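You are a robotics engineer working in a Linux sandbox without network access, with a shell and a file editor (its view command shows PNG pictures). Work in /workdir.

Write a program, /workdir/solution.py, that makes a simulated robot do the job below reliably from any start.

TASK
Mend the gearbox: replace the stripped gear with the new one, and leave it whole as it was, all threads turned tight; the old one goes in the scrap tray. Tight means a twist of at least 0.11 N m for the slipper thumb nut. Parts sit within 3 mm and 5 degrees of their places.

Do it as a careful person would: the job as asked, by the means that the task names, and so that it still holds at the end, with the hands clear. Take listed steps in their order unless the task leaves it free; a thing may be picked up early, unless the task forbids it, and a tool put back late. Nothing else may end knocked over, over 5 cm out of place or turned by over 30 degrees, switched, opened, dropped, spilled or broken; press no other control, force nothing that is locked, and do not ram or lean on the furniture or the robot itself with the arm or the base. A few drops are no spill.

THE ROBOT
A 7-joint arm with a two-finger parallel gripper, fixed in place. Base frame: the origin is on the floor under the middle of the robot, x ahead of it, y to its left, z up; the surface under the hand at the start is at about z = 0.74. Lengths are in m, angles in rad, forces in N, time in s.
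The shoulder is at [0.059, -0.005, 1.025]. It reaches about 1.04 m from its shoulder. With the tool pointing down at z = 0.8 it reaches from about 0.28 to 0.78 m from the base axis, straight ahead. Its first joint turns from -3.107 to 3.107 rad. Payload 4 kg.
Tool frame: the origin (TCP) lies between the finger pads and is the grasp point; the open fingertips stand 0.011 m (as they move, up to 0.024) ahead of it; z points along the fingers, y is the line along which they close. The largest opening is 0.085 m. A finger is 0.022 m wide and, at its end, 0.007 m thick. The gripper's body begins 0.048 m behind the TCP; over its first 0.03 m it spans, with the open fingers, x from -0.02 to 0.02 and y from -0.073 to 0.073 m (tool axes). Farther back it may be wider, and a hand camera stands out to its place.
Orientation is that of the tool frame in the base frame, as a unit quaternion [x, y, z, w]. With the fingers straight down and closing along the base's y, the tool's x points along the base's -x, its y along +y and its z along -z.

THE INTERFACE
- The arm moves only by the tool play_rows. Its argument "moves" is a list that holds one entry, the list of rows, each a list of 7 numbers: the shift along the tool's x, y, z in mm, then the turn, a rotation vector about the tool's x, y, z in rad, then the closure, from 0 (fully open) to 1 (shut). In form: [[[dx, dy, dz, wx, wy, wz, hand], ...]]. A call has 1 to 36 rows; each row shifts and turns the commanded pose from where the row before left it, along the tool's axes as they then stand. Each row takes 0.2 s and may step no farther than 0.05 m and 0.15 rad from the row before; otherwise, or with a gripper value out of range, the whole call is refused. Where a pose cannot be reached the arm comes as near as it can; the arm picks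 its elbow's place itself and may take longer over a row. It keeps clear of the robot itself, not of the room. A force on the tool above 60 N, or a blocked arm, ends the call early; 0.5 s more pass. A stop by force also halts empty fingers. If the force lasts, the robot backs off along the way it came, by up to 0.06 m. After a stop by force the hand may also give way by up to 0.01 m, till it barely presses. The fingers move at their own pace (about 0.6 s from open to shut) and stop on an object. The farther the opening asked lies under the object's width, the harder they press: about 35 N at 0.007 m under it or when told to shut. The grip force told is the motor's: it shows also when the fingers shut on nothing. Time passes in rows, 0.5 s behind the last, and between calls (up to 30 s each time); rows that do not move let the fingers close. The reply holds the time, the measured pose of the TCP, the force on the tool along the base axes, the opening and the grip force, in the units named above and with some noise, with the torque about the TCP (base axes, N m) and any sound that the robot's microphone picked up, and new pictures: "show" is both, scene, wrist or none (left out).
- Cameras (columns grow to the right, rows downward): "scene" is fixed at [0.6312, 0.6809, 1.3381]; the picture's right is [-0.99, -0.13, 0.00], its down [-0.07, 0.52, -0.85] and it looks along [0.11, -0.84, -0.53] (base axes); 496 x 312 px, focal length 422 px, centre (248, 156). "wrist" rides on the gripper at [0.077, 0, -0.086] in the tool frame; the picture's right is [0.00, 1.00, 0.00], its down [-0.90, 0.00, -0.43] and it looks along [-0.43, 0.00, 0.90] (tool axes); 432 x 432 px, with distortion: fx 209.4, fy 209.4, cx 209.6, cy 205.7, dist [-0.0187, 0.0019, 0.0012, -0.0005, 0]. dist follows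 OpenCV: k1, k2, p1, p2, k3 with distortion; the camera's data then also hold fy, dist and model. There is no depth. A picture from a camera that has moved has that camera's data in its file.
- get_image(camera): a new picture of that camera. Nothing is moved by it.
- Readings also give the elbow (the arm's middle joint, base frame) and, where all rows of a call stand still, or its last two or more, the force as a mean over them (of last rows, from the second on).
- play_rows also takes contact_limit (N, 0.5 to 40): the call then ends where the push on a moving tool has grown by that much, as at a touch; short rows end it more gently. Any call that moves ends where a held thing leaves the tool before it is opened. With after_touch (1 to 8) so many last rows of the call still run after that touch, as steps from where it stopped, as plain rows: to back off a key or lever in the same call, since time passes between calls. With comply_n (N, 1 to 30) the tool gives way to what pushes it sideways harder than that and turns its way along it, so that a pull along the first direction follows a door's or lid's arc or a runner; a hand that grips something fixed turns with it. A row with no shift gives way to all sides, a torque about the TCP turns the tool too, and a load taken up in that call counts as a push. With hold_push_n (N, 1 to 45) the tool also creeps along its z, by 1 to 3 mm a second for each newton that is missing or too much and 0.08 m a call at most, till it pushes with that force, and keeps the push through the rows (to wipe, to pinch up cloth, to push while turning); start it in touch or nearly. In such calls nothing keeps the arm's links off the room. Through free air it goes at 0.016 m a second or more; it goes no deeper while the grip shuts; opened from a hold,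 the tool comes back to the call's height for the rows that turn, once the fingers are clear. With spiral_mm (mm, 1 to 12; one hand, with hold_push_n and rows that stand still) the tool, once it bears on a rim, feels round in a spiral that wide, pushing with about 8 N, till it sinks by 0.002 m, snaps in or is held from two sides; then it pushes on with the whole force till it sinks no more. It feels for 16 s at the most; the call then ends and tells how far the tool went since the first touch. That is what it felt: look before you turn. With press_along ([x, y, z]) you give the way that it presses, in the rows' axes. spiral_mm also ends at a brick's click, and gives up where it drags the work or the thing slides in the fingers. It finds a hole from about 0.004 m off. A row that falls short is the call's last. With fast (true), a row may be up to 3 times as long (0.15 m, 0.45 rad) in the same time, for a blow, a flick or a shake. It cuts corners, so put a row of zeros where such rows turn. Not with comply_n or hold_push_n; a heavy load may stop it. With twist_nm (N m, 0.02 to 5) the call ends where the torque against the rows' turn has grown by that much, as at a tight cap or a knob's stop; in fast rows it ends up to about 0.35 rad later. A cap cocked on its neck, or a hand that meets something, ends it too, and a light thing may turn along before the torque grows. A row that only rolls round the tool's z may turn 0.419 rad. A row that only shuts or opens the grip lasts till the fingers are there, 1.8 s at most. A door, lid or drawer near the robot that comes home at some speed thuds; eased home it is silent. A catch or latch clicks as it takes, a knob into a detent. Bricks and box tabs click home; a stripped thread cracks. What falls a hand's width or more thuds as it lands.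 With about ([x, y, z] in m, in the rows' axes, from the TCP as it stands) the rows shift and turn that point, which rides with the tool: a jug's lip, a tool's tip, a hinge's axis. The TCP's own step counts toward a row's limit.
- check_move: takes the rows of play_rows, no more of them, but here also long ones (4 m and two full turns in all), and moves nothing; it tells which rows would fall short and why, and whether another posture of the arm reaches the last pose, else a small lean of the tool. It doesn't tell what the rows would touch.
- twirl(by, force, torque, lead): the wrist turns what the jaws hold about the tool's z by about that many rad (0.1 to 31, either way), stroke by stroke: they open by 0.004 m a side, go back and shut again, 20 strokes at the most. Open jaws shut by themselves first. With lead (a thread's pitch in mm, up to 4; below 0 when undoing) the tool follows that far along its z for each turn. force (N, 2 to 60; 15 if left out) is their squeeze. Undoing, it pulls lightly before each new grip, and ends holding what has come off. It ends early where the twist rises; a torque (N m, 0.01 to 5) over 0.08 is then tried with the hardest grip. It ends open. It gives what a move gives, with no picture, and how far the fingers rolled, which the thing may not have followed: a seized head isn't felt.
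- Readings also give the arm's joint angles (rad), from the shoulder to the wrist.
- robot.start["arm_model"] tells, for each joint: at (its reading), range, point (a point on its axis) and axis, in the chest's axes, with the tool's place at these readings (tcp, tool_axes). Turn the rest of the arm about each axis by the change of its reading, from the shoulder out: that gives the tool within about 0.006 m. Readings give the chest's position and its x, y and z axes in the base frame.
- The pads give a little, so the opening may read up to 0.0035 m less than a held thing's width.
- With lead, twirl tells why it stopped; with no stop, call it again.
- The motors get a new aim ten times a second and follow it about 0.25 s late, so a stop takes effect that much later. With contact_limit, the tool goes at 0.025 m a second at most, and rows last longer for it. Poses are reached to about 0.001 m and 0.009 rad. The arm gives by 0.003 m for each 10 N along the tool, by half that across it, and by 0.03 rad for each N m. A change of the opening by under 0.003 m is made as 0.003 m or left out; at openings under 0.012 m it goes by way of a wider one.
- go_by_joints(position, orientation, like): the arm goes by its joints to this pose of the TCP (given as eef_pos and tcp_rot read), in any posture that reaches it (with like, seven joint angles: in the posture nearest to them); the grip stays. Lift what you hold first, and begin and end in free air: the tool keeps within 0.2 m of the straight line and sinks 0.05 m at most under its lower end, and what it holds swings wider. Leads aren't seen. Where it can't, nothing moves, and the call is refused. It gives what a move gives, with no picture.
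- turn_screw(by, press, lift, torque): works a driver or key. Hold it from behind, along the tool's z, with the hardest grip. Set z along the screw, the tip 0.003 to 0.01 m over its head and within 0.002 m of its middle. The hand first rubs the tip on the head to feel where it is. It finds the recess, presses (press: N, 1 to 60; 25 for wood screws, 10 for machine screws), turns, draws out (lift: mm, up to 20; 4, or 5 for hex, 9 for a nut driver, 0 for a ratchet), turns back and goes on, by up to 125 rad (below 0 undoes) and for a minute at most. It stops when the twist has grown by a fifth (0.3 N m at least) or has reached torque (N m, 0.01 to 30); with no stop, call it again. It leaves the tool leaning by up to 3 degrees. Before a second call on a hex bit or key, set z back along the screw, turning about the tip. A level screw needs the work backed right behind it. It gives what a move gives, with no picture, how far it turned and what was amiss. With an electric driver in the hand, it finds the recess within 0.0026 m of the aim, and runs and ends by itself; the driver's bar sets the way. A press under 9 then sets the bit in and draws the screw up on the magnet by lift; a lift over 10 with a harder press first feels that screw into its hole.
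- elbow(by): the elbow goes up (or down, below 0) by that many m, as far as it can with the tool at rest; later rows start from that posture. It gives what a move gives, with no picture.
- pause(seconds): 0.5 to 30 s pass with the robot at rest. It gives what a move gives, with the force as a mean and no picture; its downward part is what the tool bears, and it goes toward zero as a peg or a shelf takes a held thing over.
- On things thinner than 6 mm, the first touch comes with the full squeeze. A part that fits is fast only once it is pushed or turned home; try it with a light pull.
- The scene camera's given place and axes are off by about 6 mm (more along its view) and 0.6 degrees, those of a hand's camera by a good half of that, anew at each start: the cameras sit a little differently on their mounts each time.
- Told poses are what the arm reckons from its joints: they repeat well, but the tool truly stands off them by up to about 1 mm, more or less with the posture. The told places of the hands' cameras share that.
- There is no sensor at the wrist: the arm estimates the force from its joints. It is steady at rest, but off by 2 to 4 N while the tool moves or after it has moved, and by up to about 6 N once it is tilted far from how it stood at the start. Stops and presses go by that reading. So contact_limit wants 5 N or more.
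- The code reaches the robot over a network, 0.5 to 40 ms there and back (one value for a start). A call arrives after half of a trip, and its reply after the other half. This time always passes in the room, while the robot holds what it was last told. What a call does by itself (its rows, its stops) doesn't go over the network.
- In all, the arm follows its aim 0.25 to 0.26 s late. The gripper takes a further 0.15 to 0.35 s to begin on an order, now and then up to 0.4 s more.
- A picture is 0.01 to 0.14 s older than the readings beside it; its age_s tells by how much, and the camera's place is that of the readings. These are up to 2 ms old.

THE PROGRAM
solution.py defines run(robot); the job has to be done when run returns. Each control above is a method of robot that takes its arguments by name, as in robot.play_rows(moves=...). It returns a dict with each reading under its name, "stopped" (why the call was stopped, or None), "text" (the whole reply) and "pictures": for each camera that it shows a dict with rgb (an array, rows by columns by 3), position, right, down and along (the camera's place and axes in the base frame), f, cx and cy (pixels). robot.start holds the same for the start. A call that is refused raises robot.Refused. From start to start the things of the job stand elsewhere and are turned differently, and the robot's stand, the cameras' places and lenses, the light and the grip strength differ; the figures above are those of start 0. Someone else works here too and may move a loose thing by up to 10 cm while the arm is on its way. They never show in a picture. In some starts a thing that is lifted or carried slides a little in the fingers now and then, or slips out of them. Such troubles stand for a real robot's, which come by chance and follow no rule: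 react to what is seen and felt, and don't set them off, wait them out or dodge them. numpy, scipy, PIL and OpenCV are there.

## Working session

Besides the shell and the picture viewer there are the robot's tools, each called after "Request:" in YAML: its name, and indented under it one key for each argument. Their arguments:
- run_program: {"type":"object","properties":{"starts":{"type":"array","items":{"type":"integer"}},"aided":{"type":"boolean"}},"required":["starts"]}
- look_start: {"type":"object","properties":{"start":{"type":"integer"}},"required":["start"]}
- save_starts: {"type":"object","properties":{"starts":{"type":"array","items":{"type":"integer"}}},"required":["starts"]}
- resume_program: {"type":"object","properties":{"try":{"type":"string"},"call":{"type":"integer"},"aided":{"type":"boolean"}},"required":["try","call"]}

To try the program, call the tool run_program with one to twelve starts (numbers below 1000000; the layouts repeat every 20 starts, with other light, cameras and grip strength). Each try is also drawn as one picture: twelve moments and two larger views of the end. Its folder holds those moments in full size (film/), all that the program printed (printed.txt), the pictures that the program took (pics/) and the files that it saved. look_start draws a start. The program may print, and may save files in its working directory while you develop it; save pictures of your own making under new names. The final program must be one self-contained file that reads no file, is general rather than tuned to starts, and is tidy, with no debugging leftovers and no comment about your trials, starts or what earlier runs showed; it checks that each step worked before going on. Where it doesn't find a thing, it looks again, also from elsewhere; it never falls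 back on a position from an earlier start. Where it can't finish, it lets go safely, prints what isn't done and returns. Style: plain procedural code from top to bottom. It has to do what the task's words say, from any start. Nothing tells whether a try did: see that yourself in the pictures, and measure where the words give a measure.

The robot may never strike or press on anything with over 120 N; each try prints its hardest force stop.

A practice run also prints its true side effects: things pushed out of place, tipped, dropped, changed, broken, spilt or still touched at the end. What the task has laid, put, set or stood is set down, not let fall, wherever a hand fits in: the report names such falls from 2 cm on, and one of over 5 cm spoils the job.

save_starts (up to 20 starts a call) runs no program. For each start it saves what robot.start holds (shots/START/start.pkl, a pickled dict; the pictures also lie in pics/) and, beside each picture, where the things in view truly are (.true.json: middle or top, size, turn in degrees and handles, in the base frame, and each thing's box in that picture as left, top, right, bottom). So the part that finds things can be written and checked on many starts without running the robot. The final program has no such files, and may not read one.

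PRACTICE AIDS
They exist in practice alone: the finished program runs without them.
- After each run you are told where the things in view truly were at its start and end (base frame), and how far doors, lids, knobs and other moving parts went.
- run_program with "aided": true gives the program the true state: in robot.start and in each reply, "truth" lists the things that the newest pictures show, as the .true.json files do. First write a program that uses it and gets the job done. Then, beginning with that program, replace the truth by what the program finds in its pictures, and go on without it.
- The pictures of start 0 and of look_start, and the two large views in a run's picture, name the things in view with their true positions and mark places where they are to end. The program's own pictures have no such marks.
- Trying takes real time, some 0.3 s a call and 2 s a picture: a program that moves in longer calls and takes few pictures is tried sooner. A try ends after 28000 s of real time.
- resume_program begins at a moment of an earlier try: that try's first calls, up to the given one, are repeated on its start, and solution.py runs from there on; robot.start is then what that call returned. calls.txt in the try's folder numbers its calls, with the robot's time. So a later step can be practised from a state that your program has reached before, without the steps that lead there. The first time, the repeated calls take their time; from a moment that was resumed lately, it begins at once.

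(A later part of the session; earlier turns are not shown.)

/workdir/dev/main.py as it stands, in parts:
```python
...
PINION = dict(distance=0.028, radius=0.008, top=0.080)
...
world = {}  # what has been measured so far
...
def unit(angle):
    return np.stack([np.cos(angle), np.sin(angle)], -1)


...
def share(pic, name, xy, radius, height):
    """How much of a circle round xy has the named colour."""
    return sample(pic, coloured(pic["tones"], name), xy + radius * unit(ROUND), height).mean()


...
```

```bash
cd /workdir; ls; ls dev runs | head -100; wc -l dev/main.py dev/wrap.py; sed -n 1,420p dev/main.py
```

```text
dev
m1.png
m2.png
pics
runs
shots
solution.py
start0
dev:
calib.pkl
e1.py
e2.py
e3.py
e4.py
e5.py
e6.py
e7.py
lib0.py
main.py
mont.py
off.py
t1.py
t2.py
t3.py
t4.py
t5.py
t6.py
t7.py
t8.py
v0.py
v1.py
wrap.py

runs:
002_start13
003_start1
004_start1
005_start1
006_start1
007_start1
008_start1
009_start0
009_start10
009_start2
009_start3
009_start5
009_start8
010_start11
010_start12
010_start14
010_start15
010_start16
010_start17
010_start18
010_start19
010_start4
010_start6
010_start7
010_start9
  771 dev/main.py
   52 dev/wrap.py
  823 total
"""Mend the gearbox: swap the stripped gear for the new one and put the rest back.

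Lengths are in m. Heights are above the table, places are (x, y) in the base frame.
"""
import cv2
import numpy as np
from scipy.ndimage import gaussian_filter1d, map_coordinates
from scipy.optimize import least_squares, minimize
from scipy.spatial.transform import Rotation

# seat: height of the part's foot on the gearbox; reach: TCP above its foot when held;
# width: what the jaws read on it; gape: opening to pass round it; shut: opening to hold it;
# radius, face: its outline from above and the height of that over its foot.
PARTS = {
    "cover": dict(seat=0.061, reach=0.060, width=0.026, gape=0.045, shut=0.0,
                  radius=0.043, face=0.055),
    "nut": dict(seat=0.102, reach=0.0255, width=0.020, gape=0.033, shut=0.0,
                radius=0.010, face=0.010),
    "spring": dict(seat=0.089, reach=0.027, width=0.012, gape=0.028, shut=0.007,
                   radius=0.006, face=0.012),
    "plate": dict(seat=0.078, reach=0.029, width=0.016, gape=0.030, shut=0.0,
                  radius=0.016, face=0.003),
    "old gear": dict(seat=0.0715, reach=0.0215, width=0.043, gape=0.056, shut=0.0,
                     radius=0.022, face=0.0063),
    "new gear": dict(seat=0.0715, reach=0.0215, width=0.043, gape=0.056, shut=0.0,
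                     radius=0.022, face=0.0063),
}
# Bounds on (log R/G, log B/G, log brightness), each taken relative to the mat.
COLOURS = {
    "mat": ((-0.11, -0.17, -1.0), (0.12, 0.12, 0.45)),
    "black": ((-1.0, -1.0, -9.0), (1.0, 1.0, -0.7)),
    "purple": ((0.35, 0.1, -2.5), (9.0, 9.0, 0.3)),
    "tray": ((0.8, -0.7, -2.0), (9.0, 0.3, 0.5)),
    "nut": ((0.1, -1.3, -1.5), (0.5, -0.45, 1.0)),
    "spring": ((0.45, -0.5, -2.5), (9.0, 0.3, 0.6)),
    "plate": ((-9.0, -0.1, -2.5), (-0.6, 9.0, 0.3)),
    "old gear": ((0.2, -1.8, -1.5), (0.7, -0.65, 0.6)),
    "new gear": ((0.08, -0.35, 0.15), (0.35, 0.0, 9.0)),
}
# Weights on R, G, B that make each part brighter than what lies round it.
CONTRAST = {
    "nut": (0.5, 0.5, -1.0), "old gear": (0.5, 0.5, -1.0), "spring": (1.0, -0.5, -0.5),
    "plate": (-1.0, 0.0, 1.0), "new gear": (0.4, 0.3, 0.3), "hole": (0.0, -1.0, 0.0),
}
SHAFT_TOP = 0.110
NUT_TOP = 0.112
NUT_HOLE = 0.003
NUT_PITCH = 0.0008
NUT_TRAVEL = 0.0047
COVER_TOP = 0.1155
PINION = dict(distance=0.028, radius=0.008, top=0.080)
PEG_HEIGHT = 0.018
TRAY = dict(sides=(0.09, 0.12), floor=0.004, rim=0.028)
FINGERTIP = 0.024
FULL_OPENING = 0.085
CAMERA_AHEAD = 0.077
CARRY = 0.185
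HOVER = 0.150
SURVEY = 0.360
TOUCH_FORCE = 6
NUT_TORQUE = 0.22
COVER_PUSH = 28
TRIES = 6

CELL = 0.0015
GRID = np.dstack(np.meshgrid(np.arange(0.2, 1.0, CELL), np.arange(-0.55, 0.55, CELL),
                             indexing="ij"))
ROUND = np.linspace(0, 2 * np.pi, 48, endpoint=False)

arm = {}    # commanded pose and closure, and the latest reply
world = {}  # what has been measured so far


class Setback(Exception):
    """A step didn't work out."""


# ---------------------------------------------------------------- pictures

def unit(angle):
    return np.stack([np.cos(angle), np.sin(angle)], -1)


def at_height(xy, height):
    xy = np.asarray(xy, float)
    return np.concatenate([xy, np.full(xy.shape[:-1] + (1,), world["table"] + height)], -1)


def project(pic, points, mount=None):
    """Pixels of base-frame points; mount is the camera's shift and turn from its told pose."""
    if mount is None:
        mount = world["mount"] if pic["camera"] == "wrist" else np.zeros(6)
    axes = Rotation.from_matrix(np.array([pic["right"], pic["down"], pic["along"]]).T)
    origin = pic["position"] + axes.apply(mount[:3])
    seen = (points - origin) @ (axes * Rotation.from_rotvec(mount[3:])).as_matrix()
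    depth = np.maximum(seen[..., 2], 1e-6)
    x, y = np.clip(seen[..., 0] / depth, -2, 2), np.clip(seen[..., 1] / depth, -2, 2)
    k1, k2, p1, p2, k3 = pic.get("dist", np.zeros(5))
    r2 = x * x + y * y
    gain = 1 + r2 * (k1 + r2 * (k2 + r2 * k3))
    u = x * gain + 2 * p1 * x * y + p2 * (r2 + 2 * x * x)
    v = y * gain + 2 * p2 * x * y + p1 * (r2 + 2 * y * y)
    return np.stack([pic["cx"] + pic["f"] * u, pic["cy"] + pic.get("fy", pic["f"]) * v], -1)


def sample(pic, image, xy, height):
    """Values of a one-channel image at the given places."""
    uv = project(pic, at_height(xy, height))
    return map_coordinates(image, [uv[..., 1], uv[..., 0]], order=1, mode="nearest")


def plan(pic, image, height):
    """The image as a map on GRID at that height, NaN where the picture ends."""
    uv = project(pic, at_height(GRID, height)).astype(np.float32)
    return cv2.remap(image, uv, None, cv2.INTER_LINEAR, borderValue=(np.nan,) * 4)


def look(robot, camera="wrist"):
    """A new picture, with its colours also given relative to the mat's."""
    pic = dict(robot.get_image(camera=camera)["pictures"][camera], camera=camera)
    pic["rgb"] = pic["rgb"].astype(np.float32)
    r, g, b = cv2.split(np.log(cv2.GaussianBlur(pic["rgb"], (0, 0), 0.7) + 6))
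    tones = cv2.merge([r - g, b - g, (r + g + b) / 3])
    if camera not in world["mat"]:
        ahead = (np.abs(GRID - (0.55, 0.0)) < (0.2, 0.25)).all(-1)
        world["mat"][camera] = np.nanmedian(plan(pic, tones, 0)[ahead], axis=0)
    pic["tones"] = tones - world["mat"][camera]
    return pic


def coloured(tones, name):
    low, high = COLOURS[name]
    return ((tones > low) & (tones < high)).all(-1).astype(np.float32)


def contrast(pic, name):
    return pic["rgb"] @ np.float32(CONTRAST[name])


def share(pic, name, xy, radius, height):
    """How much of a circle round xy has the named colour."""
    return sample(pic, coloured(pic["tones"], name), xy + radius * unit(ROUND), height).mean()


def disc(radius):
    side = 2 * int(radius / CELL) + 1
    return cv2.getStructuringElement(cv2.MORPH_ELLIPSE, (side, side))


def patches(pic, name, sides, height, gaps=0.002):
    """Middles of the patches of that colour and about that size, those ringed by mat first."""
    mask = coloured(plan(pic, pic["tones"], height), name).astype(np.uint8)
    mask = cv2.morphologyEx(mask, cv2.MORPH_CLOSE, disc(gaps))
    found = []
    for outline in cv2.findContours(mask, cv2.RETR_EXTERNAL, cv2.CHAIN_APPROX_NONE)[0]:
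        (column, row), size, _ = cv2.minAreaRect(outline)
        size = (np.sort(size) + 1) * CELL
        if (size > 0.55 * np.array(sides)).all() and (size < 1.3 * np.array(sides) + 0.01).all():
            xy = GRID[0, 0] + CELL * np.array([row, column])
            found.append((share(pic, "mat", xy, sides[1] + 0.012, 0), xy))
    return [xy for ringed, xy in sorted(found, key=lambda f: -f[0]) if ringed > 0.3]


def search_circles(pic, near, span, circles):
    """The centre near a place that best fits circles (contrast, radius, height), and the fit."""
    steps = np.arange(-span, span + 1e-6, 0.001)
    centres = near + np.dstack(np.meshgrid(steps, steps)).reshape(-1, 1, 2)
    fit = 0
    for name, radius, height in circles:
        inside, outside = (sample(pic, contrast(pic, name), centres + r * unit(ROUND[::2]), height)
                           for r in (radius - 0.0015, radius + 0.0015))
        fit = fit + np.tanh((inside - outside) / 25).mean(1) / len(circles)
    return centres[np.argmax(fit), 0], fit.max()


def fit_circle(pic, centre, name, radius, height):
    """Refines a circle's centre on its edge; also gives its radius and the edge's scatter."""
    image = contrast(pic, name)
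    radii = radius + np.linspace(-0.002, 0.002, 41)[:, None]
    terms = np.c_[unit(ROUND), np.ones(len(ROUND))]
    for _ in range(3):
        rays = sample(pic, image, centre + radii[..., None] * unit(ROUND), height)
        slope = -gaussian_filter1d(rays, 4, axis=0, order=1, mode="nearest")
        peak = np.clip(slope - 0.5 * slope.max(0), 0, None) ** 2 + 1e-12
        edge = (peak * radii).sum(0) / peak.sum(0)
        weight = trust = np.clip(slope.max(0) / (abs(np.median(slope.max(0))) + 1e-6), 0.01, 1)
        for _ in range(6):
            fit = np.linalg.lstsq(terms * weight[:, None], edge * weight, rcond=None)[0]
            weight = trust / np.hypot(1, (edge - terms @ fit) / 0.0002)
        centre = centre + fit[:2]
    return centre, fit[2], np.median(np.abs(edge - terms @ fit))


def nut_top(pic, near, span):
    """The middle of the nut on the gearbox, or None if it isn't there."""
    circles = [("hole", NUT_HOLE, NUT_TOP), ("nut", PARTS["nut"]["radius"], NUT_TOP)]
    centre, fit = search_circles(pic, near, span, circles)
    if fit < 0.62:
        return None
    return np.mean([fit_circle(pic, centre, *circle)[0] for circle in circles], axis=0)


def pinion_heading(pic, shaft):
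    """The direction from the shaft to the pinion."""
    places = shaft + PINION["distance"] * unit(ROUND)
    gold = contrast(pic, "nut")
    level = sample(pic, gold, places[:, None] + 0.005 * unit(ROUND), PINION["top"])
    rough = places[np.argmax(np.percentile(level, 25, axis=1))]
    circle = ("nut", PINION["radius"], PINION["top"])
    centre = fit_circle(pic, search_circles(pic, rough, 0.004, [circle])[0], *circle)[0]
    return np.arctan2(*(centre - shaft)[::-1])


def rough_gearbox(pic):
    """Where purple and gold meet in the midst of the mat, or None."""
    tones = plan(pic, pic["tones"], PARTS["old gear"]["seat"])
    near = disc(0.04) / disc(0.04).sum()
    ring = disc(0.1) - np.pad(disc(0.085), (len(disc(0.1)) - len(disc(0.085))) // 2)
    purple, gold = (cv2.filter2D(coloured(tones, c), -1, near) for c in ("purple", "nut"))
    ringed = cv2.filter2D(coloured(tones, "mat"), -1, ring / ring.sum())
    score = np.minimum(purple, 0.03) * gold * ringed
    best = np.unravel_index(np.argmax(score), score.shape)
    return GRID[best] if score[best] > 6e-4 and ringed[best] > 0.3 else None


def cover_outline(heading):
    """Points on the cover's drop-shaped wall, round the axis of its chimney."""
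    wide, narrow, apart = 0.0255, 0.0083, 0.0335
    bend = np.arccos((wide - narrow) / apart)
    tip = (apart, 0) + narrow * unit(np.linspace(0, bend, 7))
    back = wide * unit(np.linspace(bend, np.pi, 30))
    half = np.r_[tip, np.linspace(tip[-1], back[0], 18)[1:-1], back]
    return np.r_[half, half * (1, -1)] @ unit(np.array([heading, heading + np.pi / 2]))


def cover_pose(pic):
    """The clear cover's place and heading from its thin dark outlines on the mat, or None."""
    shade = cv2.morphologyEx(pic["tones"][..., 2], cv2.MORPH_OPEN, np.ones((5, 5)))
    lines = cv2.morphologyEx(shade, cv2.MORPH_BLACKHAT,
                             cv2.getStructuringElement(cv2.MORPH_ELLIPSE, (7, 7)))
    on_mat = cv2.morphologyEx(coloured(pic["tones"], "mat"), cv2.MORPH_CLOSE, np.ones((5, 5)))
    on_mat = cv2.erode(on_mat, np.ones((5, 5)))
    lines = np.minimum(lines, 0.08) * on_mat
    wall, chimney = 0.02, 0.0125 * unit(ROUND)
    lines_map = np.nan_to_num(plan(pic, lines, wall))
    lines_map = cv2.GaussianBlur(lines_map, (0, 0), 0.8) - cv2.GaussianBlur(lines_map, (0, 0), 5)
    possible = cv2.erode(np.nan_to_num(plan(pic, on_mat, wall)), disc(0.02)) > 0.9
    possible &= np.linalg.norm(GRID - pic["position"][:2], axis=-1) < 0.22
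    best = (-np.inf, None)
    for heading in ROUND:
        kernel = np.zeros((61, 61), np.float32)
        kernel[tuple(np.round(30 + cover_outline(heading) / CELL).astype(int).T)] = 1
        score = cv2.filter2D(lines_map, -1, kernel / kernel.sum()) * possible
        if score.max() > best[0]:
            best = (score.max(), np.r_[GRID.reshape(-1, 2)[np.argmax(score)], heading])

    def misfit(pose):
        return -(sample(pic, lines, pose[:2] + cover_outline(pose[2]), wall).mean() * 2
                 + sample(pic, lines, pose[:2] + chimney, 0.045).mean()) / 3

    simplex = best[1] + np.r_[np.zeros((1, 3)), np.diag([0.001, 0.001, 0.05])]
    fit = minimize(misfit, best[1], method="Nelder-Mead",
                   options=dict(initial_simplex=simplex, xatol=1e-4))
    world['dbg']=(best[0],-fit.fun)
    return fit.x if best[0] > 0.006 else None


# ---------------------------------------------------------------- moving

def note(reply):
    arm["reply"] = reply
    return reply


def tcp_place():
    return np.array(arm["reply"]["eef_pos"][:2])


def tcp_height():
    return arm["reply"]["eef_pos"][2] - world["table"]


def orientation(position, yaw):
    """Fingers down, leaning outward only as far as the arm's reach demands."""
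    offset = position - arm["shoulder"]
    out = offset[:2] / np.linalg.norm(offset[:2])
    for lean in np.arange(0, 0.6, 0.005):
        wrist = offset - arm["hand"] * np.r_[np.sin(lean) * out, -np.cos(lean)]
        if np.linalg.norm(wrist) < arm["length"] - 0.012:
            break
    tilt = Rotation.from_rotvec(lean * np.array([out[1], -out[0], 0]))
    return tilt * Rotation.from_euler("yz", [np.pi, yaw])


def go_by_joints(robot, xy, height, yaw):
    position = at_height(xy, height)
    bearing = np.arctan2(*(position - arm["shoulder"])[1::-1])
    note(robot.go_by_joints(position=position.tolist(),
                            orientation=orientation(position, yaw).as_quat().tolist(),
                            like=[bearing, 0.5, 0, 1.3, 0, 1.3, yaw - bearing - np.pi]))
    arm.update(position=position, yaw=yaw)


def check_hold():
    """Raises a Setback if the part that should be in the fingers isn't."""
    name, reply = arm["held"], arm["reply"]
    if name and (reply["grasp_force"] < 3 or abs(reply["opening"] - PARTS[name]["width"]) > 0.004):
        arm["held"] = None
        raise Setback("it isn't in the fingers")


def play(robot, rows, **options):
    """Plays rows of six numbers with the grip as it is, until one call is stopped."""
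    rows = [[float(v) for v in row] + [arm["closure"]] for row in rows]
    for first in range(0, len(rows), 36):
        reply = note(robot.play_rows(moves=[rows[first:first + 36]], **options))
        if reply["stopped"]:
            break
    return reply


def regain_pose(robot):
    """After a call that chose its own path: straight up, then back to a known pose."""
    rise = max(CARRY - tcp_height(), 0)
    count = int(rise / 0.008) + 1
    shift = Rotation.from_quat(arm["reply"]["tcp_rot"]).inv().apply([0, 0, 1000 * rise / count])
    play(robot, [[*shift, 0, 0, 0]] * count)
    check_hold()
    go_by_joints(robot, tcp_place(), tcp_height(), arm["yaw"])
    check_hold()


def move(robot, xy, height, yaw=None, step=0.035, **options):
    """A straight move of the TCP that ends at rest; True unless a touch ended it."""
    if arm["position"] is None:
        regain_pose(robot)
    start, shift = arm["position"], at_height(xy, height) - arm["position"]
    turn = 0 if yaw is None else yaw - arm["yaw"]
    count = int(np.linalg.norm(shift) / step + abs(turn) / 0.12) + 1
    poses = [orientation(start + k * shift, arm["yaw"] + k * turn)
             for k in np.linspace(0, 1, count + 1)]
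    rows = [np.r_[a.inv().apply(1000 * shift / count), (a.inv() * b).as_rotvec()]
            for a, b in zip(poses, poses[1:])]
    reply = play(robot, rows + [np.zeros(6)] * 2, **options)
    arm.update(position=start + shift, yaw=arm["yaw"] + turn)
    touched = "on the row's line" in (reply["stopped"] or "")
    if touched:
        arm["position"] = start + shift * ((reply["eef_pos"] - start) @ shift / (shift @ shift))
    elif reply["stopped"] or "out of reach" in reply["text"]:
        arm["position"] = None
        check_hold()
        raise Setback(f"the move fell short ({reply['stopped'] or 'out of reach'})")
    check_hold()
    return not touched


def travel(robot, xy, height, yaw=None):
    """Up to the carrying height, across, and down again."""
    if arm["position"] is None:
        regain_pose(robot)
    here = arm["position"][:2]
    if np.linalg.norm(xy - here) > 0.005:
        level = max(CARRY, height, arm["position"][2] - world["table"])
        move(robot, here, level, step=0.01 if arm["held"] else 0.035)
        move(robot, xy, level, yaw)
    move(robot, xy, height, yaw, step=0.02)


def touch_down(robot, xy, height):
    """Lowers the tool till it touches; gives how far above the expected height that was."""
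    for _ in range(4):
        before = tcp_height()
        move(robot, xy, height - 0.008, step=0.002, contact_limit=TOUCH_FORCE)
        if tcp_height() < height + 0.002 or before - tcp_height() < 0.002:
            break
    return tcp_height() - height


def set_opening(robot, opening):
    arm["closure"] = float(np.clip(1 - opening / FULL_OPENING, 0, 1))
    play(robot, [np.zeros(6)])


def release(robot, opening):
    arm["held"] = None
    set_opening(robot, opening)


def camera_over(xy, yaw):
    """Where the TCP stands when the wrist camera is straight above xy."""
    return xy + CAMERA_AHEAD * unit(yaw)


# ---------------------------------------------------------------- finding things

def find_gearbox(robot):
    """The rough place of the gearbox's shaft, confirmed by the nut seen from above."""
    for view in ((0.5, 0.0), (0.55, -0.2), (0.55, 0.2), (0.4, -0.35), (0.4, 0.35)):
        go_by_joints(robot, view, SURVEY, np.pi / 2)
        for camera in ("wrist", "scene"):
            pic = look(robot, camera)
            rough = rough_gearbox(pic)
            if rough is not None:
                move(robot, rough - (0.05, 0), SURVEY)
                move(robot, rough, CARRY + 0.04)
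                shaft = nut_top(look(robot), rough, 0.04)
                if shaft is not None:
                    return shaft
                move(robot, rough - (0.05, 0), SURVEY)
    raise Setback("the gearbox wasn't found")


def calibrate(robot, rough):
    """Measures the shaft and the wrist camera's true mount by viewing the nut from all round."""
    views = [(np.pi / 2, True), (np.pi / 2, False), (0.4, False), (np.pi, False),
             (1.5 * np.pi, False), (1.5 * np.pi, True), (np.pi / 2, True), (np.pi / 2, False)]
    world["shaft"] = rough
    pics = []
    for yaw, plumb in views:
        if plumb:
```

```bash
cd /workdir; sed -n 420,1000p dev/main.py
```

```text
        if plumb:
            move(robot, camera_over(rough, yaw), CARRY, yaw)
        else:
            move(robot, rough, HOVER, yaw)
        pics.append(look(robot))
    for span in (0.02, 0.002):
        tops = [(pic, nut_top(pic, world["shaft"], span)) for pic in pics]
        seen = [(pic, project(pic, at_height(xy, NUT_TOP))) for pic, xy in tops if xy is not None]

        def errors(guess):
            top = at_height(guess[6:], NUT_TOP)
            misses = [(project(pic, top, guess[:6]) - pixel) / 0.2 for pic, pixel in seen]
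            return np.r_[np.ravel(misses), guess[:6] / (0.003, 0.003, 0.006, 0.005, 0.005, 0.005)]

        fit = least_squares(errors, np.r_[world["mount"], world["shaft"]], x_scale=0.001,
                            loss="soft_l1")
        world.update(mount=fit.x[:6], shaft=fit.x[6:])
    if len(seen) < 6 or np.median(np.abs(fit.fun)) > 2.5:
        raise Setback("the views of the nut don't agree")
    world["heading"] = np.angle(sum(np.exp(1j * pinion_heading(pic, world["shaft"]))
                                    for pic, (_, plumb) in zip(pics, views) if plumb))


def survey(robot):
    """Finds the gearbox, then feels the top of its cover for the table's true height."""
    shaft = find_gearbox(robot)
    for _ in range(3):
        calibrate(robot, shaft)
        shaft = world["shaft"]
        move(robot, shaft, HOVER)
        set_opening(robot, 0)
        error = touch_down(robot, shaft, COVER_TOP + FINGERTIP)
        move(robot, shaft, HOVER + error)
        set_opening(robot, FULL_OPENING)
        world["table"] += error
        if abs(error) < 0.003:
            world["mount"][:3] += error * np.array([0, 0.43, -0.9])
            # The fingers straddle the gearbox sideways, clear of the pinion.
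            world["yaw"] = (world["heading"] - 1.0) % np.pi + 1.0
            return
    raise Setback("the gearbox's height stays uncertain")


def on_gearbox(robot, name):
    """Looks whether the part sits on the gearbox."""
    part, shaft = PARTS[name], world["shaft"]
    travel(robot, shaft, HOVER, world["yaw"])
    set_opening(robot, max(part["gape"], 0.05))
    pic = look(robot)
    if name == "nut":
        return nut_top(pic, shaft, 0.005) is not None
    if name == "cover":
        return share(pic, "purple", shaft, 0.024, part["seat"] + 0.005) < 0.3
    return share(pic, name, shaft, 0.82 * part["radius"], part["seat"] + part["face"]) > 0.4


def sightings(pic, name):
    """Places where the picture seems to show the thing."""
    if name == "cover":
        pose = cover_pose(pic)
        return [] if pose is None else [pose[:2]]
    if name == "tray":
        return patches(pic, name, TRAY["sides"], TRAY["rim"])
    return patches(pic, name, [2 * PARTS[name]["radius"]] * 2, PARTS[name]["face"])


def inspect(robot, name, xy):
    """Measures a thing from straight above; None if it isn't near xy."""
    for _ in range(3):
        view = camera_over(xy, world["yaw"])
        crowded = min(np.linalg.norm(p - world["shaft"]) for p in (xy, view)) < 0.125
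        travel(robot, view, CARRY if crowded or name == "tray" else 0.085, world["yaw"])
        pic = look(robot)
        near = [p for p in sightings(pic, name) if np.linalg.norm(p - xy) < 0.12]
        if not near:
            return None
        last, xy = xy, near[0]
        if np.linalg.norm(xy - last) < 0.008:
            break
    found = dict(xy=xy, foot=0.0, heading=world["heading"])
    if name == "cover":
        found["heading"] = cover_pose(pic)[2]
    elif name != "tray":
        part = PARTS[name]
        if name == "new gear" and share(pic, "black", xy, 0.026, 0.004) > 0.5:
            found["foot"] = PEG_HEIGHT
        circle = (name, part["radius"], found["foot"] + part["face"])
        centre = search_circles(pic, xy, 0.004, [circle])[0]
        found["xy"], radius, scatter = fit_circle(pic, centre, *circle)
    return found


def candidates(robot, name):
    """Yields places worth a close look: where the thing last was, then what wider views show."""
    if name in world["places"]:
        yield world["places"][name]
    shaft = world["shaft"]
    for shift in ((0, 0), (-0.16, 0), (-0.1, 0.16), (-0.1, -0.16), (-0.28, 0.12), (-0.28, -0.12)):
        view = shaft + shift
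        travel(robot, view * max(1, 0.36 / np.linalg.norm(view)), CARRY + 0.04, world["yaw"])
        pics = [look(robot)] if name == "cover" else [look(robot), look(robot, "scene")]
        for xy in [xy for pic in pics for xy in sightings(pic, name)[:2]]:
            if 0.3 < np.linalg.norm(xy) < 0.9:
                yield xy


def locate(robot, name):
    for xy in candidates(robot, name):
        found = inspect(robot, name, xy)
        if found:
            world["places"][name] = found["xy"]
            return found
    raise Setback(f"the {name} wasn't found")


def free_spot(robot, name):
    """Bare mat between the robot and the gearbox, with room for the part and the fingers."""
    shaft, radius = world["shaft"], PARTS[name]["radius"]
    distance = np.linalg.norm(GRID, axis=-1)
    allowed = (distance > 0.36) & (distance < np.linalg.norm(shaft) - 0.135)
    for other, xy in world["places"].items():
        if other != name and other in PARTS:
            allowed &= np.linalg.norm(GRID - xy, axis=-1) > radius + PARTS[other]["radius"] + 0.045
    for view in (shaft, 0.7 * shaft, 0.7 * shaft + (0, 0.15), 0.7 * shaft - (0, 0.15)):
        travel(robot, view, CARRY)
        pic = look(robot)
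        bare = coloured(plan(pic, pic["tones"], 0), "mat").astype(np.uint8)
        bare = cv2.morphologyEx(bare, cv2.MORPH_CLOSE, disc(0.003))
        room = cv2.distanceTransform(bare, cv2.DIST_L2, 5) * CELL
        spots = GRID[allowed & (room > radius + 0.03)]
        if len(spots):
            return spots[np.argmin(np.linalg.norm(spots - shaft, axis=1))]
    raise Setback("there is no free spot on the mat")


def roomiest_yaw(name, xy, height, wanted):
    """The yaw nearest the wanted one at which the hand keeps clear of the other things."""
    shaft, toward = world["shaft"], unit(world["heading"])
    things = [(shaft, 0.015, COVER_TOP), (shaft, 0.03, 0.085),
              (shaft + 0.028 * toward, 0.016, 0.085), (shaft - 0.028 * toward, 0.025, 0.07)]
    for other, place in world["places"].items():
        if other == "tray":
            things.append((place, 0.06, TRAY["rim"]))
        elif other != name:
            things.append((place, PARTS[other]["radius"], max(PARTS[other]["face"], 0.012)))
    # The hand as upright cylinders: tool x, tool y, radius, and lower end relative to the TCP.
    finger = PARTS[name]["gape"] / 2 + 0.004
    hand = [(x, side * y, radius, low) for side in (1, -1) for x, y, radius, low in (
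        (0, finger, 0.012, -FINGERTIP), (0, 0.04, 0.02, 0.015), (0, 0.05, 0.03, 0.048),
        (0.04, 0, 0.03, 0.07), (CAMERA_AHEAD, 0.025, 0.025, 0.07))]

    def merit(yaw):
        gaps = [np.linalg.norm(xy - x * unit(yaw) + y * unit(yaw + np.pi / 2) - place) - r - radius
                for x, y, r, low in hand for place, radius, top in things
                if top + 0.005 > height + low]
        return min(gaps + [0.008]) - 0.001 * abs(yaw - wanted)

    return max(np.clip(wanted + np.r_[0, ROUND, -ROUND], 0.5, 5.7), key=merit)


# ---------------------------------------------------------------- handling the parts

def reach_down(robot, name, xy, height):
    """Lowers the open fingers round a part; gives how far they stopped short."""
    set_opening(robot, PARTS[name]["gape"])
    for _ in range(3):
        before = tcp_height()
        arrived = move(robot, xy, height, step=0.004, contact_limit=8)
        if arrived or tcp_height() < height + 0.001 or before - tcp_height() < 0.002:
            break
    return tcp_height() - height


def grip(robot, name, xy, heading):
    """Shuts on a part at xy, and notes how it sits along and about the tool's axes."""
    set_opening(robot, PARTS[name]["shut"])
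    arm.update(held=name, ahead=(xy - tcp_place()) @ unit(arm["yaw"]),
               turn=heading - arm["yaw"])
    check_hold()


def twirl(robot, sense, **options):
    """Turns the nut some two turns; gives the angle turned and the reply's text."""
    reply = note(robot.twirl(by=13 * sense, lead=1000 * NUT_PITCH * sense, force=30, **options))
    arm.update(position=None, held=None,
               closure=float(np.clip(1 - reply["opening"] / FULL_OPENING, 0, 1)))
    return abs(reply["fingers rolled"]), reply["text"]


def reach_for_nut(robot, raised):
    """Centres the open fingers on the nut, which stands that much above its seat."""
    nut = PARTS["nut"]
    travel(robot, world["shaft"], HOVER, world["yaw"])
    if reach_down(robot, "nut", world["shaft"], nut["seat"] + nut["reach"] + raised) > 0.003:
        raise Setback("the fingers can't get round it")


def undo_nut(robot):
    turned = 0
    for _ in range(6):
        reach_for_nut(robot, min(turned * NUT_PITCH / (2 * np.pi), NUT_TRAVEL))
        angle, text = twirl(robot, -1)
        turned += angle
        if "come off" in text:
            arm.update(held="nut", closure=1.0, ahead=0.0, turn=0.0)
            return check_hold()
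    raise Setback("it doesn't come off its thread")


def tighten_nut(robot):
    """Runs the nut down until a fresh grip meets the full torque almost at once."""
    turned = 0
    for _ in range(8):
        angle, text = twirl(robot, 1, torque=NUT_TORQUE)
        turned += angle
        raised = NUT_TRAVEL - turned * NUT_PITCH / (2 * np.pi)
        if "rose to the torque" in text and angle < 1.5 and raised < 0.0015:
            return
        reach_for_nut(robot, max(raised, 0))
    raise Setback("it doesn't come tight")


def snap_cover(robot):
    for push in (COVER_PUSH, COVER_PUSH + 5):
        reply = play(robot, [np.zeros(6)] * 12, hold_push_n=push)
        arm["position"] = None
        if "snap" in reply["text"]:
            return
    raise Setback("it doesn't snap on")


def take_off(robot, name):
    part, shaft = PARTS[name], world["shaft"]
    if name == "nut":
        undo_nut(robot)
    elif reach_down(robot, name, shaft, part["seat"] + part["reach"]) > 0.003:
        raise Setback("the fingers can't get round it")
    else:
        grip(robot, name, shaft, world["heading"])
    move(robot, shaft, CARRY, step=0.008)


def pick_up(robot, name):
    part, found = PARTS[name], locate(robot, name)
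    xy = found["xy"]
    height = max(found["foot"] + part["reach"], FINGERTIP)
    wanted = (world["yaw"] + found["heading"] - world["heading"]) % (2 * np.pi)
    travel(robot, xy, height + 0.04 if np.linalg.norm(xy - world["shaft"]) > 0.125 else HOVER,
           roomiest_yaw(name, xy, height, wanted))
    if reach_down(robot, name, xy, height) > 0.007:
        raise Setback("the fingers can't get round it")
    grip(robot, name, xy, found["heading"])


def set_down(robot, name, xy, floor, opening):
    height = floor + PARTS[name]["reach"]
    travel(robot, xy, height + 0.02)
    if touch_down(robot, xy, height) > 0.01:
        raise Setback("something is in the way")
    release(robot, opening)
    world["places"][name] = xy
    move(robot, xy, height + 0.04, step=0.01)


def park(robot, name):
    spot = free_spot(robot, name)
    travel(robot, spot, CARRY, world["yaw"])
    set_down(robot, name, spot, 0, PARTS[name]["gape"])


def scrap(robot, name):
    set_down(robot, name, locate(robot, "tray")["xy"], TRAY["floor"], PARTS[name]["width"] + 0.007)
    tray = locate(robot, "tray")["xy"]
    pic = look(robot)
    gear = coloured(plan(pic, pic["tones"], TRAY["floor"] + PARTS[name]["face"]), name)
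    inside = np.linalg.norm(GRID - tray, axis=-1) < TRAY["sides"][0] / 2
    if gear[inside].sum() * CELL ** 2 < 0.5 * np.pi * PARTS[name]["radius"] ** 2:
        raise Setback("it isn't in the tray")


def put_on(robot, name):
    part = PARTS[name]
    yaw = world["yaw"]
    if name == "cover":
        yaw = (world["heading"] - arm["turn"]) % (2 * np.pi)
    aim = world["shaft"] - arm["ahead"] * unit(yaw)
    travel(robot, aim, NUT_TOP + part["reach"] + 0.006, yaw)
    home = part["seat"] + part["reach"] + {"nut": NUT_TRAVEL, "cover": 0.0015}.get(name, 0)
    if touch_down(robot, aim + 0.5 * (aim - tcp_place()), home) > 0.002:
        play(robot, [np.zeros(6)] * 4, hold_push_n=8, spiral_mm=4)
        arm["position"] = None
        check_hold()
    if abs(tcp_height() - home) > 0.0025:
        raise Setback("it doesn't go down to its seat")
    if name == "nut":
        tighten_nut(robot)
    elif name == "cover":
        snap_cover(robot)
    release(robot, part["gape"])
    world["places"].pop(name, None)
    if not on_gearbox(robot, name):
        raise Setback("it isn't on the gearbox")


def handle(robot, name, step):
    """Takes the part from wherever it is and does the step with it, again after a setback."""
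    for _ in range(TRIES):
        try:
            if arm["held"]:
                park(robot, name)
            if on_gearbox(robot, name):
                take_off(robot, name)
            else:
                pick_up(robot, name)
            step(robot, name)
            return
        except Setback as setback:
            print(f"{name}: {setback}")
    raise Setback(f"no success with the {name} in {TRIES} tries")


def withdraw(robot):
    """Sets down what is still held and takes the hand away."""
    try:
        if arm["held"]:
            park(robot, arm["held"])
        travel(robot, 0.45 * tcp_place() / np.linalg.norm(tcp_place()), CARRY + 0.04)
    except (Setback, robot.Refused) as setback:
        print(f"The hand isn't clear: {setback}")


def run(robot):
    joints = np.array(robot.start["arm_model"]["point"])
    shoulder, elbow, wrist = joints[1], joints[3], joints[5]
    arm.update(reply=robot.start, closure=0.0, held=None, position=None, yaw=np.pi / 2,
               shoulder=np.array([*joints[0, :2], shoulder[2]]) + robot.start["chest position"],
               length=np.linalg.norm(elbow - shoulder) + np.linalg.norm(wrist - elbow),
               hand=np.linalg.norm(robot.start["arm_model"]["tcp"] - wrist))
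    world.update(table=0.74, mount=np.zeros(6), mat={}, places={})
    steps = [(name, park) for name in ("cover", "nut", "spring", "plate")]
    steps += [("old gear", scrap)]
    steps += [(name, put_on) for name in ("new gear", "plate", "spring", "nut", "cover")]
    try:
        survey(robot)
        while steps:
            handle(robot, *steps[0])
            steps.pop(0)
        print("The gearbox is mended.")
    except (Setback, robot.Refused) as setback:
        print(f"Stopped: {setback}. Not done: "
              + ", ".join(f"{step.__name__.replace('_', ' ')} the {name}" for name, step in steps))
    withdraw(robot)
```

```bash
cd /workdir; cat dev/wrap.py; cat dev/off.py; cat dev/v0.py; cat dev/mont.py
```

```text
# ======== development wrapper ========
import sys as _sys, pickle as _pk, inspect as _ins, traceback as _tb
np.set_printoptions(suppress=True, precision=2, linewidth=200)
_KEYS=('time_s','eef_pos','tcp_rot','contact_force','ft_torque','opening','grasp_force','joint angles','elbow','chest','joints allow','mean force')
_D={'n':0,'calls':0,'truth':{}}
_NAMES={'gear cover':'cover','slipper thumb nut':'nut','slipper spring':'spring','slipper plate':'plate','stripped gear':'old gear','new gear':'new gear','scrap tray':'tray'}
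def _stack():
    return [f.function for f in _ins.stack(0)[2:] if f.function in globals() and f.function not in ('run','_run','play','note','look','handle')][::-1]
def _log(*a): print(*a,file=_D['f'])
class _Spy:
    def __init__(s,r): s.r=r; s.start=r.start; s.Refused=r.Refused
    def __getattr__(s,k):
        def call(**kw):
            st=_stack(); r=getattr(s.r,k)(**kw); _D['calls']+=1
            if k=='get_image':
                cam=kw['camera']; tag='-'.join(st[-2:])+'_'+str(_D.get('part','')).replace(' ','')
                _pk.dump({'pic':r['pictures'][cam],'camera':cam,'truth':r.get('truth'),'reply':{k:v for k,v in arm['reply'].items() if k!='pictures'},'world':dict(world),'held':arm['held']},open('%03d_%s.pkl'%(_D['n'],tag),'wb'))
                ch=[]
                for t in r.get('truth') or []:
                    if 'centre' in t and t['name'] in _NAMES:
                        v=(t['centre'],t['yaw'],t['tilt']); n=_NAMES[t['name']]
                        if _D['truth'].get(n)!=v: ch.append('%s %s %s %s'%(n,*v))
                        _D['truth'][n]=v
                _log('#%d pic %03d %s %s'%(_D['calls'],_D['n'],cam,tag),ch or ''); _D['n']+=1
            else:
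                extra=[l[:110] for l in r['text'].split('\n') if not l.startswith(_KEYS)]
                extra=['touch' if 'as much as was asked' in l else l for l in extra]
                o={a:b for a,b in kw.items() if a not in('moves','position','orientation','like')}
                if extra or o or k!='play_rows' or st[-1]=='set_opening':
                    _log('#%d'%_D['calls'],k,'>'.join(st),o or '','t',r['time_s'],'p',r['eef_pos'],'F',r['contact_force'],'Tz',r['ft_torque'][2],'o',r['opening'],'g',r['grasp_force'],extra or '')
            return r
        return call
def _trace(name):
    f=globals()[name]
    def g(*a,**k):
        if name=='handle': _D['part']=a[1]; _log('==',a[1],a[2].__name__)
        try: out=f(*a,**k)
        except Setback as e: _log('   !!',name,e); raise
        if name=='survey': _log('   survey',{k:np.round(np.array(world[k])*1000,2) for k in('table','mount','shaft')},np.degrees(world['heading']))
        elif name=='grip': _log('   ahead %.2f turn %.1f'%(arm['ahead']*1e3,np.degrees(arm['turn'])))
        elif name=='inspect': _log('   inspect',a[1],out and {k:np.round(np.array(v)*(57.3 if k=='heading' else 1000),2) for k,v in out.items()})
        elif name!='handle': _log('   ',name,np.round(np.array(out)*1000,1) if not isinstance(out,(bool,np.bool_)) else out)
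        return out
    g.__name__=name; globals()[name]=g
for _n in ('handle','survey','grip','inspect','touch_down','on_gearbox','free_spot','roomiest_yaw'): _trace(_n)
_run=run
def run(robot):
    _D['f']=open('log.txt','w',buffering=1)
    try: _run(_Spy(robot))
    except Exception: _log(_tb.format_exc()); print(_tb.format_exc()[-700:])
from v0 import *
import main as M
np.set_printoptions(suppress=True,precision=2,linewidth=200)
C=pickle.load(open('/workdir/dev/calib.pkl','rb'))
class Fake:
    def __init__(s,pic): s.pic=pic
    def get_image(s,camera): return {'pictures':{camera:s.pic}}
def L(D,cam='wrist'): return M.look(Fake(D['pic']),cam)
def setup(d,cal=True):
    M.world.clear(); M.world.update(table=0.74,mat={},mount=np.zeros(6))
    p=L(load(d,'over',0))
    if cal: M.world['mount']=C[d,0][:6].copy()
    return p
import glob,pickle,numpy as np,cv2
from PIL import Image
from scipy.spatial.transform import Rotation as Rot
RUNS=sorted(glob.glob('/workdir/runs/009*')+glob.glob('/workdir/runs/010*'),key=lambda d:int(d.split('start')[1]))
def load(d,tag,i=None):
    fs=sorted(glob.glob(d+'/[0-9][0-9][0-9]_%s.pkl'%tag))
    L=[pickle.load(open(f,'rb')) for f in fs]
    return L if i is None else (L[i] if L else None)
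def tr(D,name):
    T=[t for t in D['truth'] if t['name']==name and 'centre' in t]
    return T[0] if T else None
def shaft(d): return np.array(tr(load(d,'cal',0),'slipper thumb nut')['centre'][:2])
def proj0(pic,P):
    q=(np.asarray(P)-pic['position'])@np.array([pic['right'],pic['down'],pic['along']]).T
    x,y=q[...,0]/q[...,2],q[...,1]/q[...,2]
    k1,k2,p1,p2,k3=pic.get('dist',np.zeros(5)); r2=x*x+y*y; s=1+r2*(k1+r2*(k2+r2*k3))
    return np.stack([pic['cx']+pic['f']*(x*s+2*p1*x*y+p2*(r2+2*x*x)),pic['cy']+pic.get('fy',pic['f'])*(y*s+p1*(r2+2*y*y)+2*p2*x*y)],-1)
def crop(pic,c,h,s,gamma=0.7):
    M=np.array([[s,0,(h-c[0])*s],[0,s,(h-c[1])*s]],float)
    a=cv2.warpAffine(pic['rgb'],M,(int(2*h*s),int(2*h*s)),flags=cv2.INTER_CUBIC)
    return (255*(a/255.)**gamma).astype(np.uint8),M
def sheet(ims,cols,out):
    ims=list(ims)
    while len(ims)%cols: ims.append(np.zeros_like(ims[0]))
    Image.fromarray(np.vstack([np.hstack(ims[i:i+cols]) for i in range(0,len(ims),cols)])).save(out)
import sys,pickle,numpy as np,cv2
from PIL import Image
def load(f):
    if f.endswith('.pkl'): return pickle.load(open(f,'rb'))['pic']['rgb']
    return np.array(Image.open(f).convert('RGB'))
def mont(files,out,cols=3,crop=None,scale=2,rot=False,gamma=1.0,label=True):
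    ims=[]
    for f in files:
        a=load(f)
        if crop: a=a[crop[1]:crop[3],crop[0]:crop[2]]
        if rot: a=a[::-1,::-1]
        a=cv2.resize(np.ascontiguousarray(a),None,fx=scale,fy=scale,interpolation=cv2.INTER_CUBIC)
        if gamma!=1: a=(255*(a/255.)**gamma).astype(np.uint8)
        if label: cv2.putText(a,'/'.join(f.split('/')[-3:])[-34:],(4,14),0,0.45,(255,255,0),1)
        ims.append(a)
    h=max(a.shape[0] for a in ims);w=max(a.shape[1] for a in ims)
    ims=[np.pad(a,((0,h-a.shape[0]),(0,w-a.shape[1]),(0,0))) for a in ims]
    while len(ims)%cols: ims.append(np.zeros_like(ims[0]))
    Image.fromarray(np.vstack([np.hstack(ims[i:i+cols]) for i in range(0,len(ims),cols)])).save(out)
```

```bash
cd /workdir; python - <<'E'
s=open('dev/main.py').read()
s=s.replace("""    world['dbg']=(best[0],-fit.fun)
    return fit.x if best[0] > 0.006 else None""","""    return fit.x if -fit.fun > 0.029 else None""")
s=s.replace("""        return share(pic, "purple", shaft, 0.024, part["seat"] + 0.005) < 0.3""","""        motor = shaft + PINION["distance"] * unit(world["heading"])
        return share(pic, "purple", motor, 0.011, PINION["top"]) < 0.3""")
open('dev/main.py','w').write(s)
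E
cat dev/main.py dev/wrap.py > solution.py; python -c "import solution"
```

```text
(no output)
```

Request:
run_program:
  starts: [0,3]
  aided: true

```text
start 0: the program ran to its end; ended at 869 s after 355 calls; force stops 0; side effects: none; picture: runs/011_start0/film.png
truly, at the start (base frame, m): new gear middle [0.725, 0.155, 0.761], turned -90.0 degrees; slipper plate middle [0.74, 0.0, 0.823], turned -90.0 degrees; slipper thumb nut middle [0.74, 0.0, 0.847], turned -90.0 degrees; gear cover middle [0.74, -0.008, 0.828], turned -90.0 degrees; stripped gear middle [0.74, 0.0, 0.815], turned -90.0 degrees; scrap tray top [0.73, -0.185, 0.744], turned -90.0 degrees; scrap tray middle [0.73, -0.185, 0.754], turned -90.0 degrees
truly, at the end (base frame, m): new gear middle [0.495, -0.01, 0.743], turned -112.0 degrees; slipper plate middle [0.531, 0.075, 0.745], turned -90.0 degrees; slipper spring middle [0.597, 0.095, 0.746], turned -90.0 degrees; slipper thumb nut middle [0.595, -0.098, 0.745], turned 134.0 degrees; gear cover middle [0.604, -0.007, 0.767], turned -90.0 degrees; stripped gear middle [0.732, -0.186, 0.747], turned -90.0 degrees; scrap tray top [0.73, -0.185, 0.744], turned -90.0 degrees; scrap tray middle [0.73, -0.185, 0.754], turned -90.0 degrees
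new gear: it doesn't go down to its seat
new gear: it doesn't go down to its seat
new gear: it doesn't go down to its seat
new gear: it doesn't go down to its seat
new gear: it doesn't go down to its seat
new gear: it doesn't go down to its seat
Stopped: no success with the new gear in 6 tries. Not done: put on the new gear, put on the plate, put on the spring, put on the nut, put on the cover

start 3: the program ran to its end; ended at 1169 s after 447 calls; force stops 0; side effects: none; picture: runs/011_start3/film.png
truly, at the start (base frame, m): new gear middle [0.725, 0.105, 0.761], turned -90.0 degrees; slipper plate middle [0.74, -0.05, 0.823], turned -90.0 degrees; slipper thumb nut middle [0.74, -0.05, 0.847], turned -90.0 degrees; gear cover middle [0.74, -0.058, 0.828], turned -90.0 degrees; stripped gear middle [0.74, -0.05, 0.815], turned -90.0 degrees; scrap tray top [0.73, -0.235, 0.744], turned -90.0 degrees
truly, at the end (base frame, m): new gear middle [0.74, -0.05, 0.815], turned -90.0 degrees; slipper plate middle [0.74, -0.05, 0.823], turned -90.0 degrees; slipper thumb nut middle [0.74, -0.05, 0.847], turned 98.0 degrees; gear cover middle [0.74, -0.058, 0.828], turned -87.0 degrees; stripped gear middle [0.732, -0.235, 0.747], turned -90.0 degrees; scrap tray top [0.73, -0.235, 0.744], turned -90.0 degrees; scrap tray middle [0.73, -0.235, 0.754], turned -90.0 degrees
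new gear: it doesn't go down to its seat
cover: it doesn't snap on
cover: it doesn't snap on
cover: it doesn't snap on
cover: it doesn't snap on
The gearbox is mended.
```

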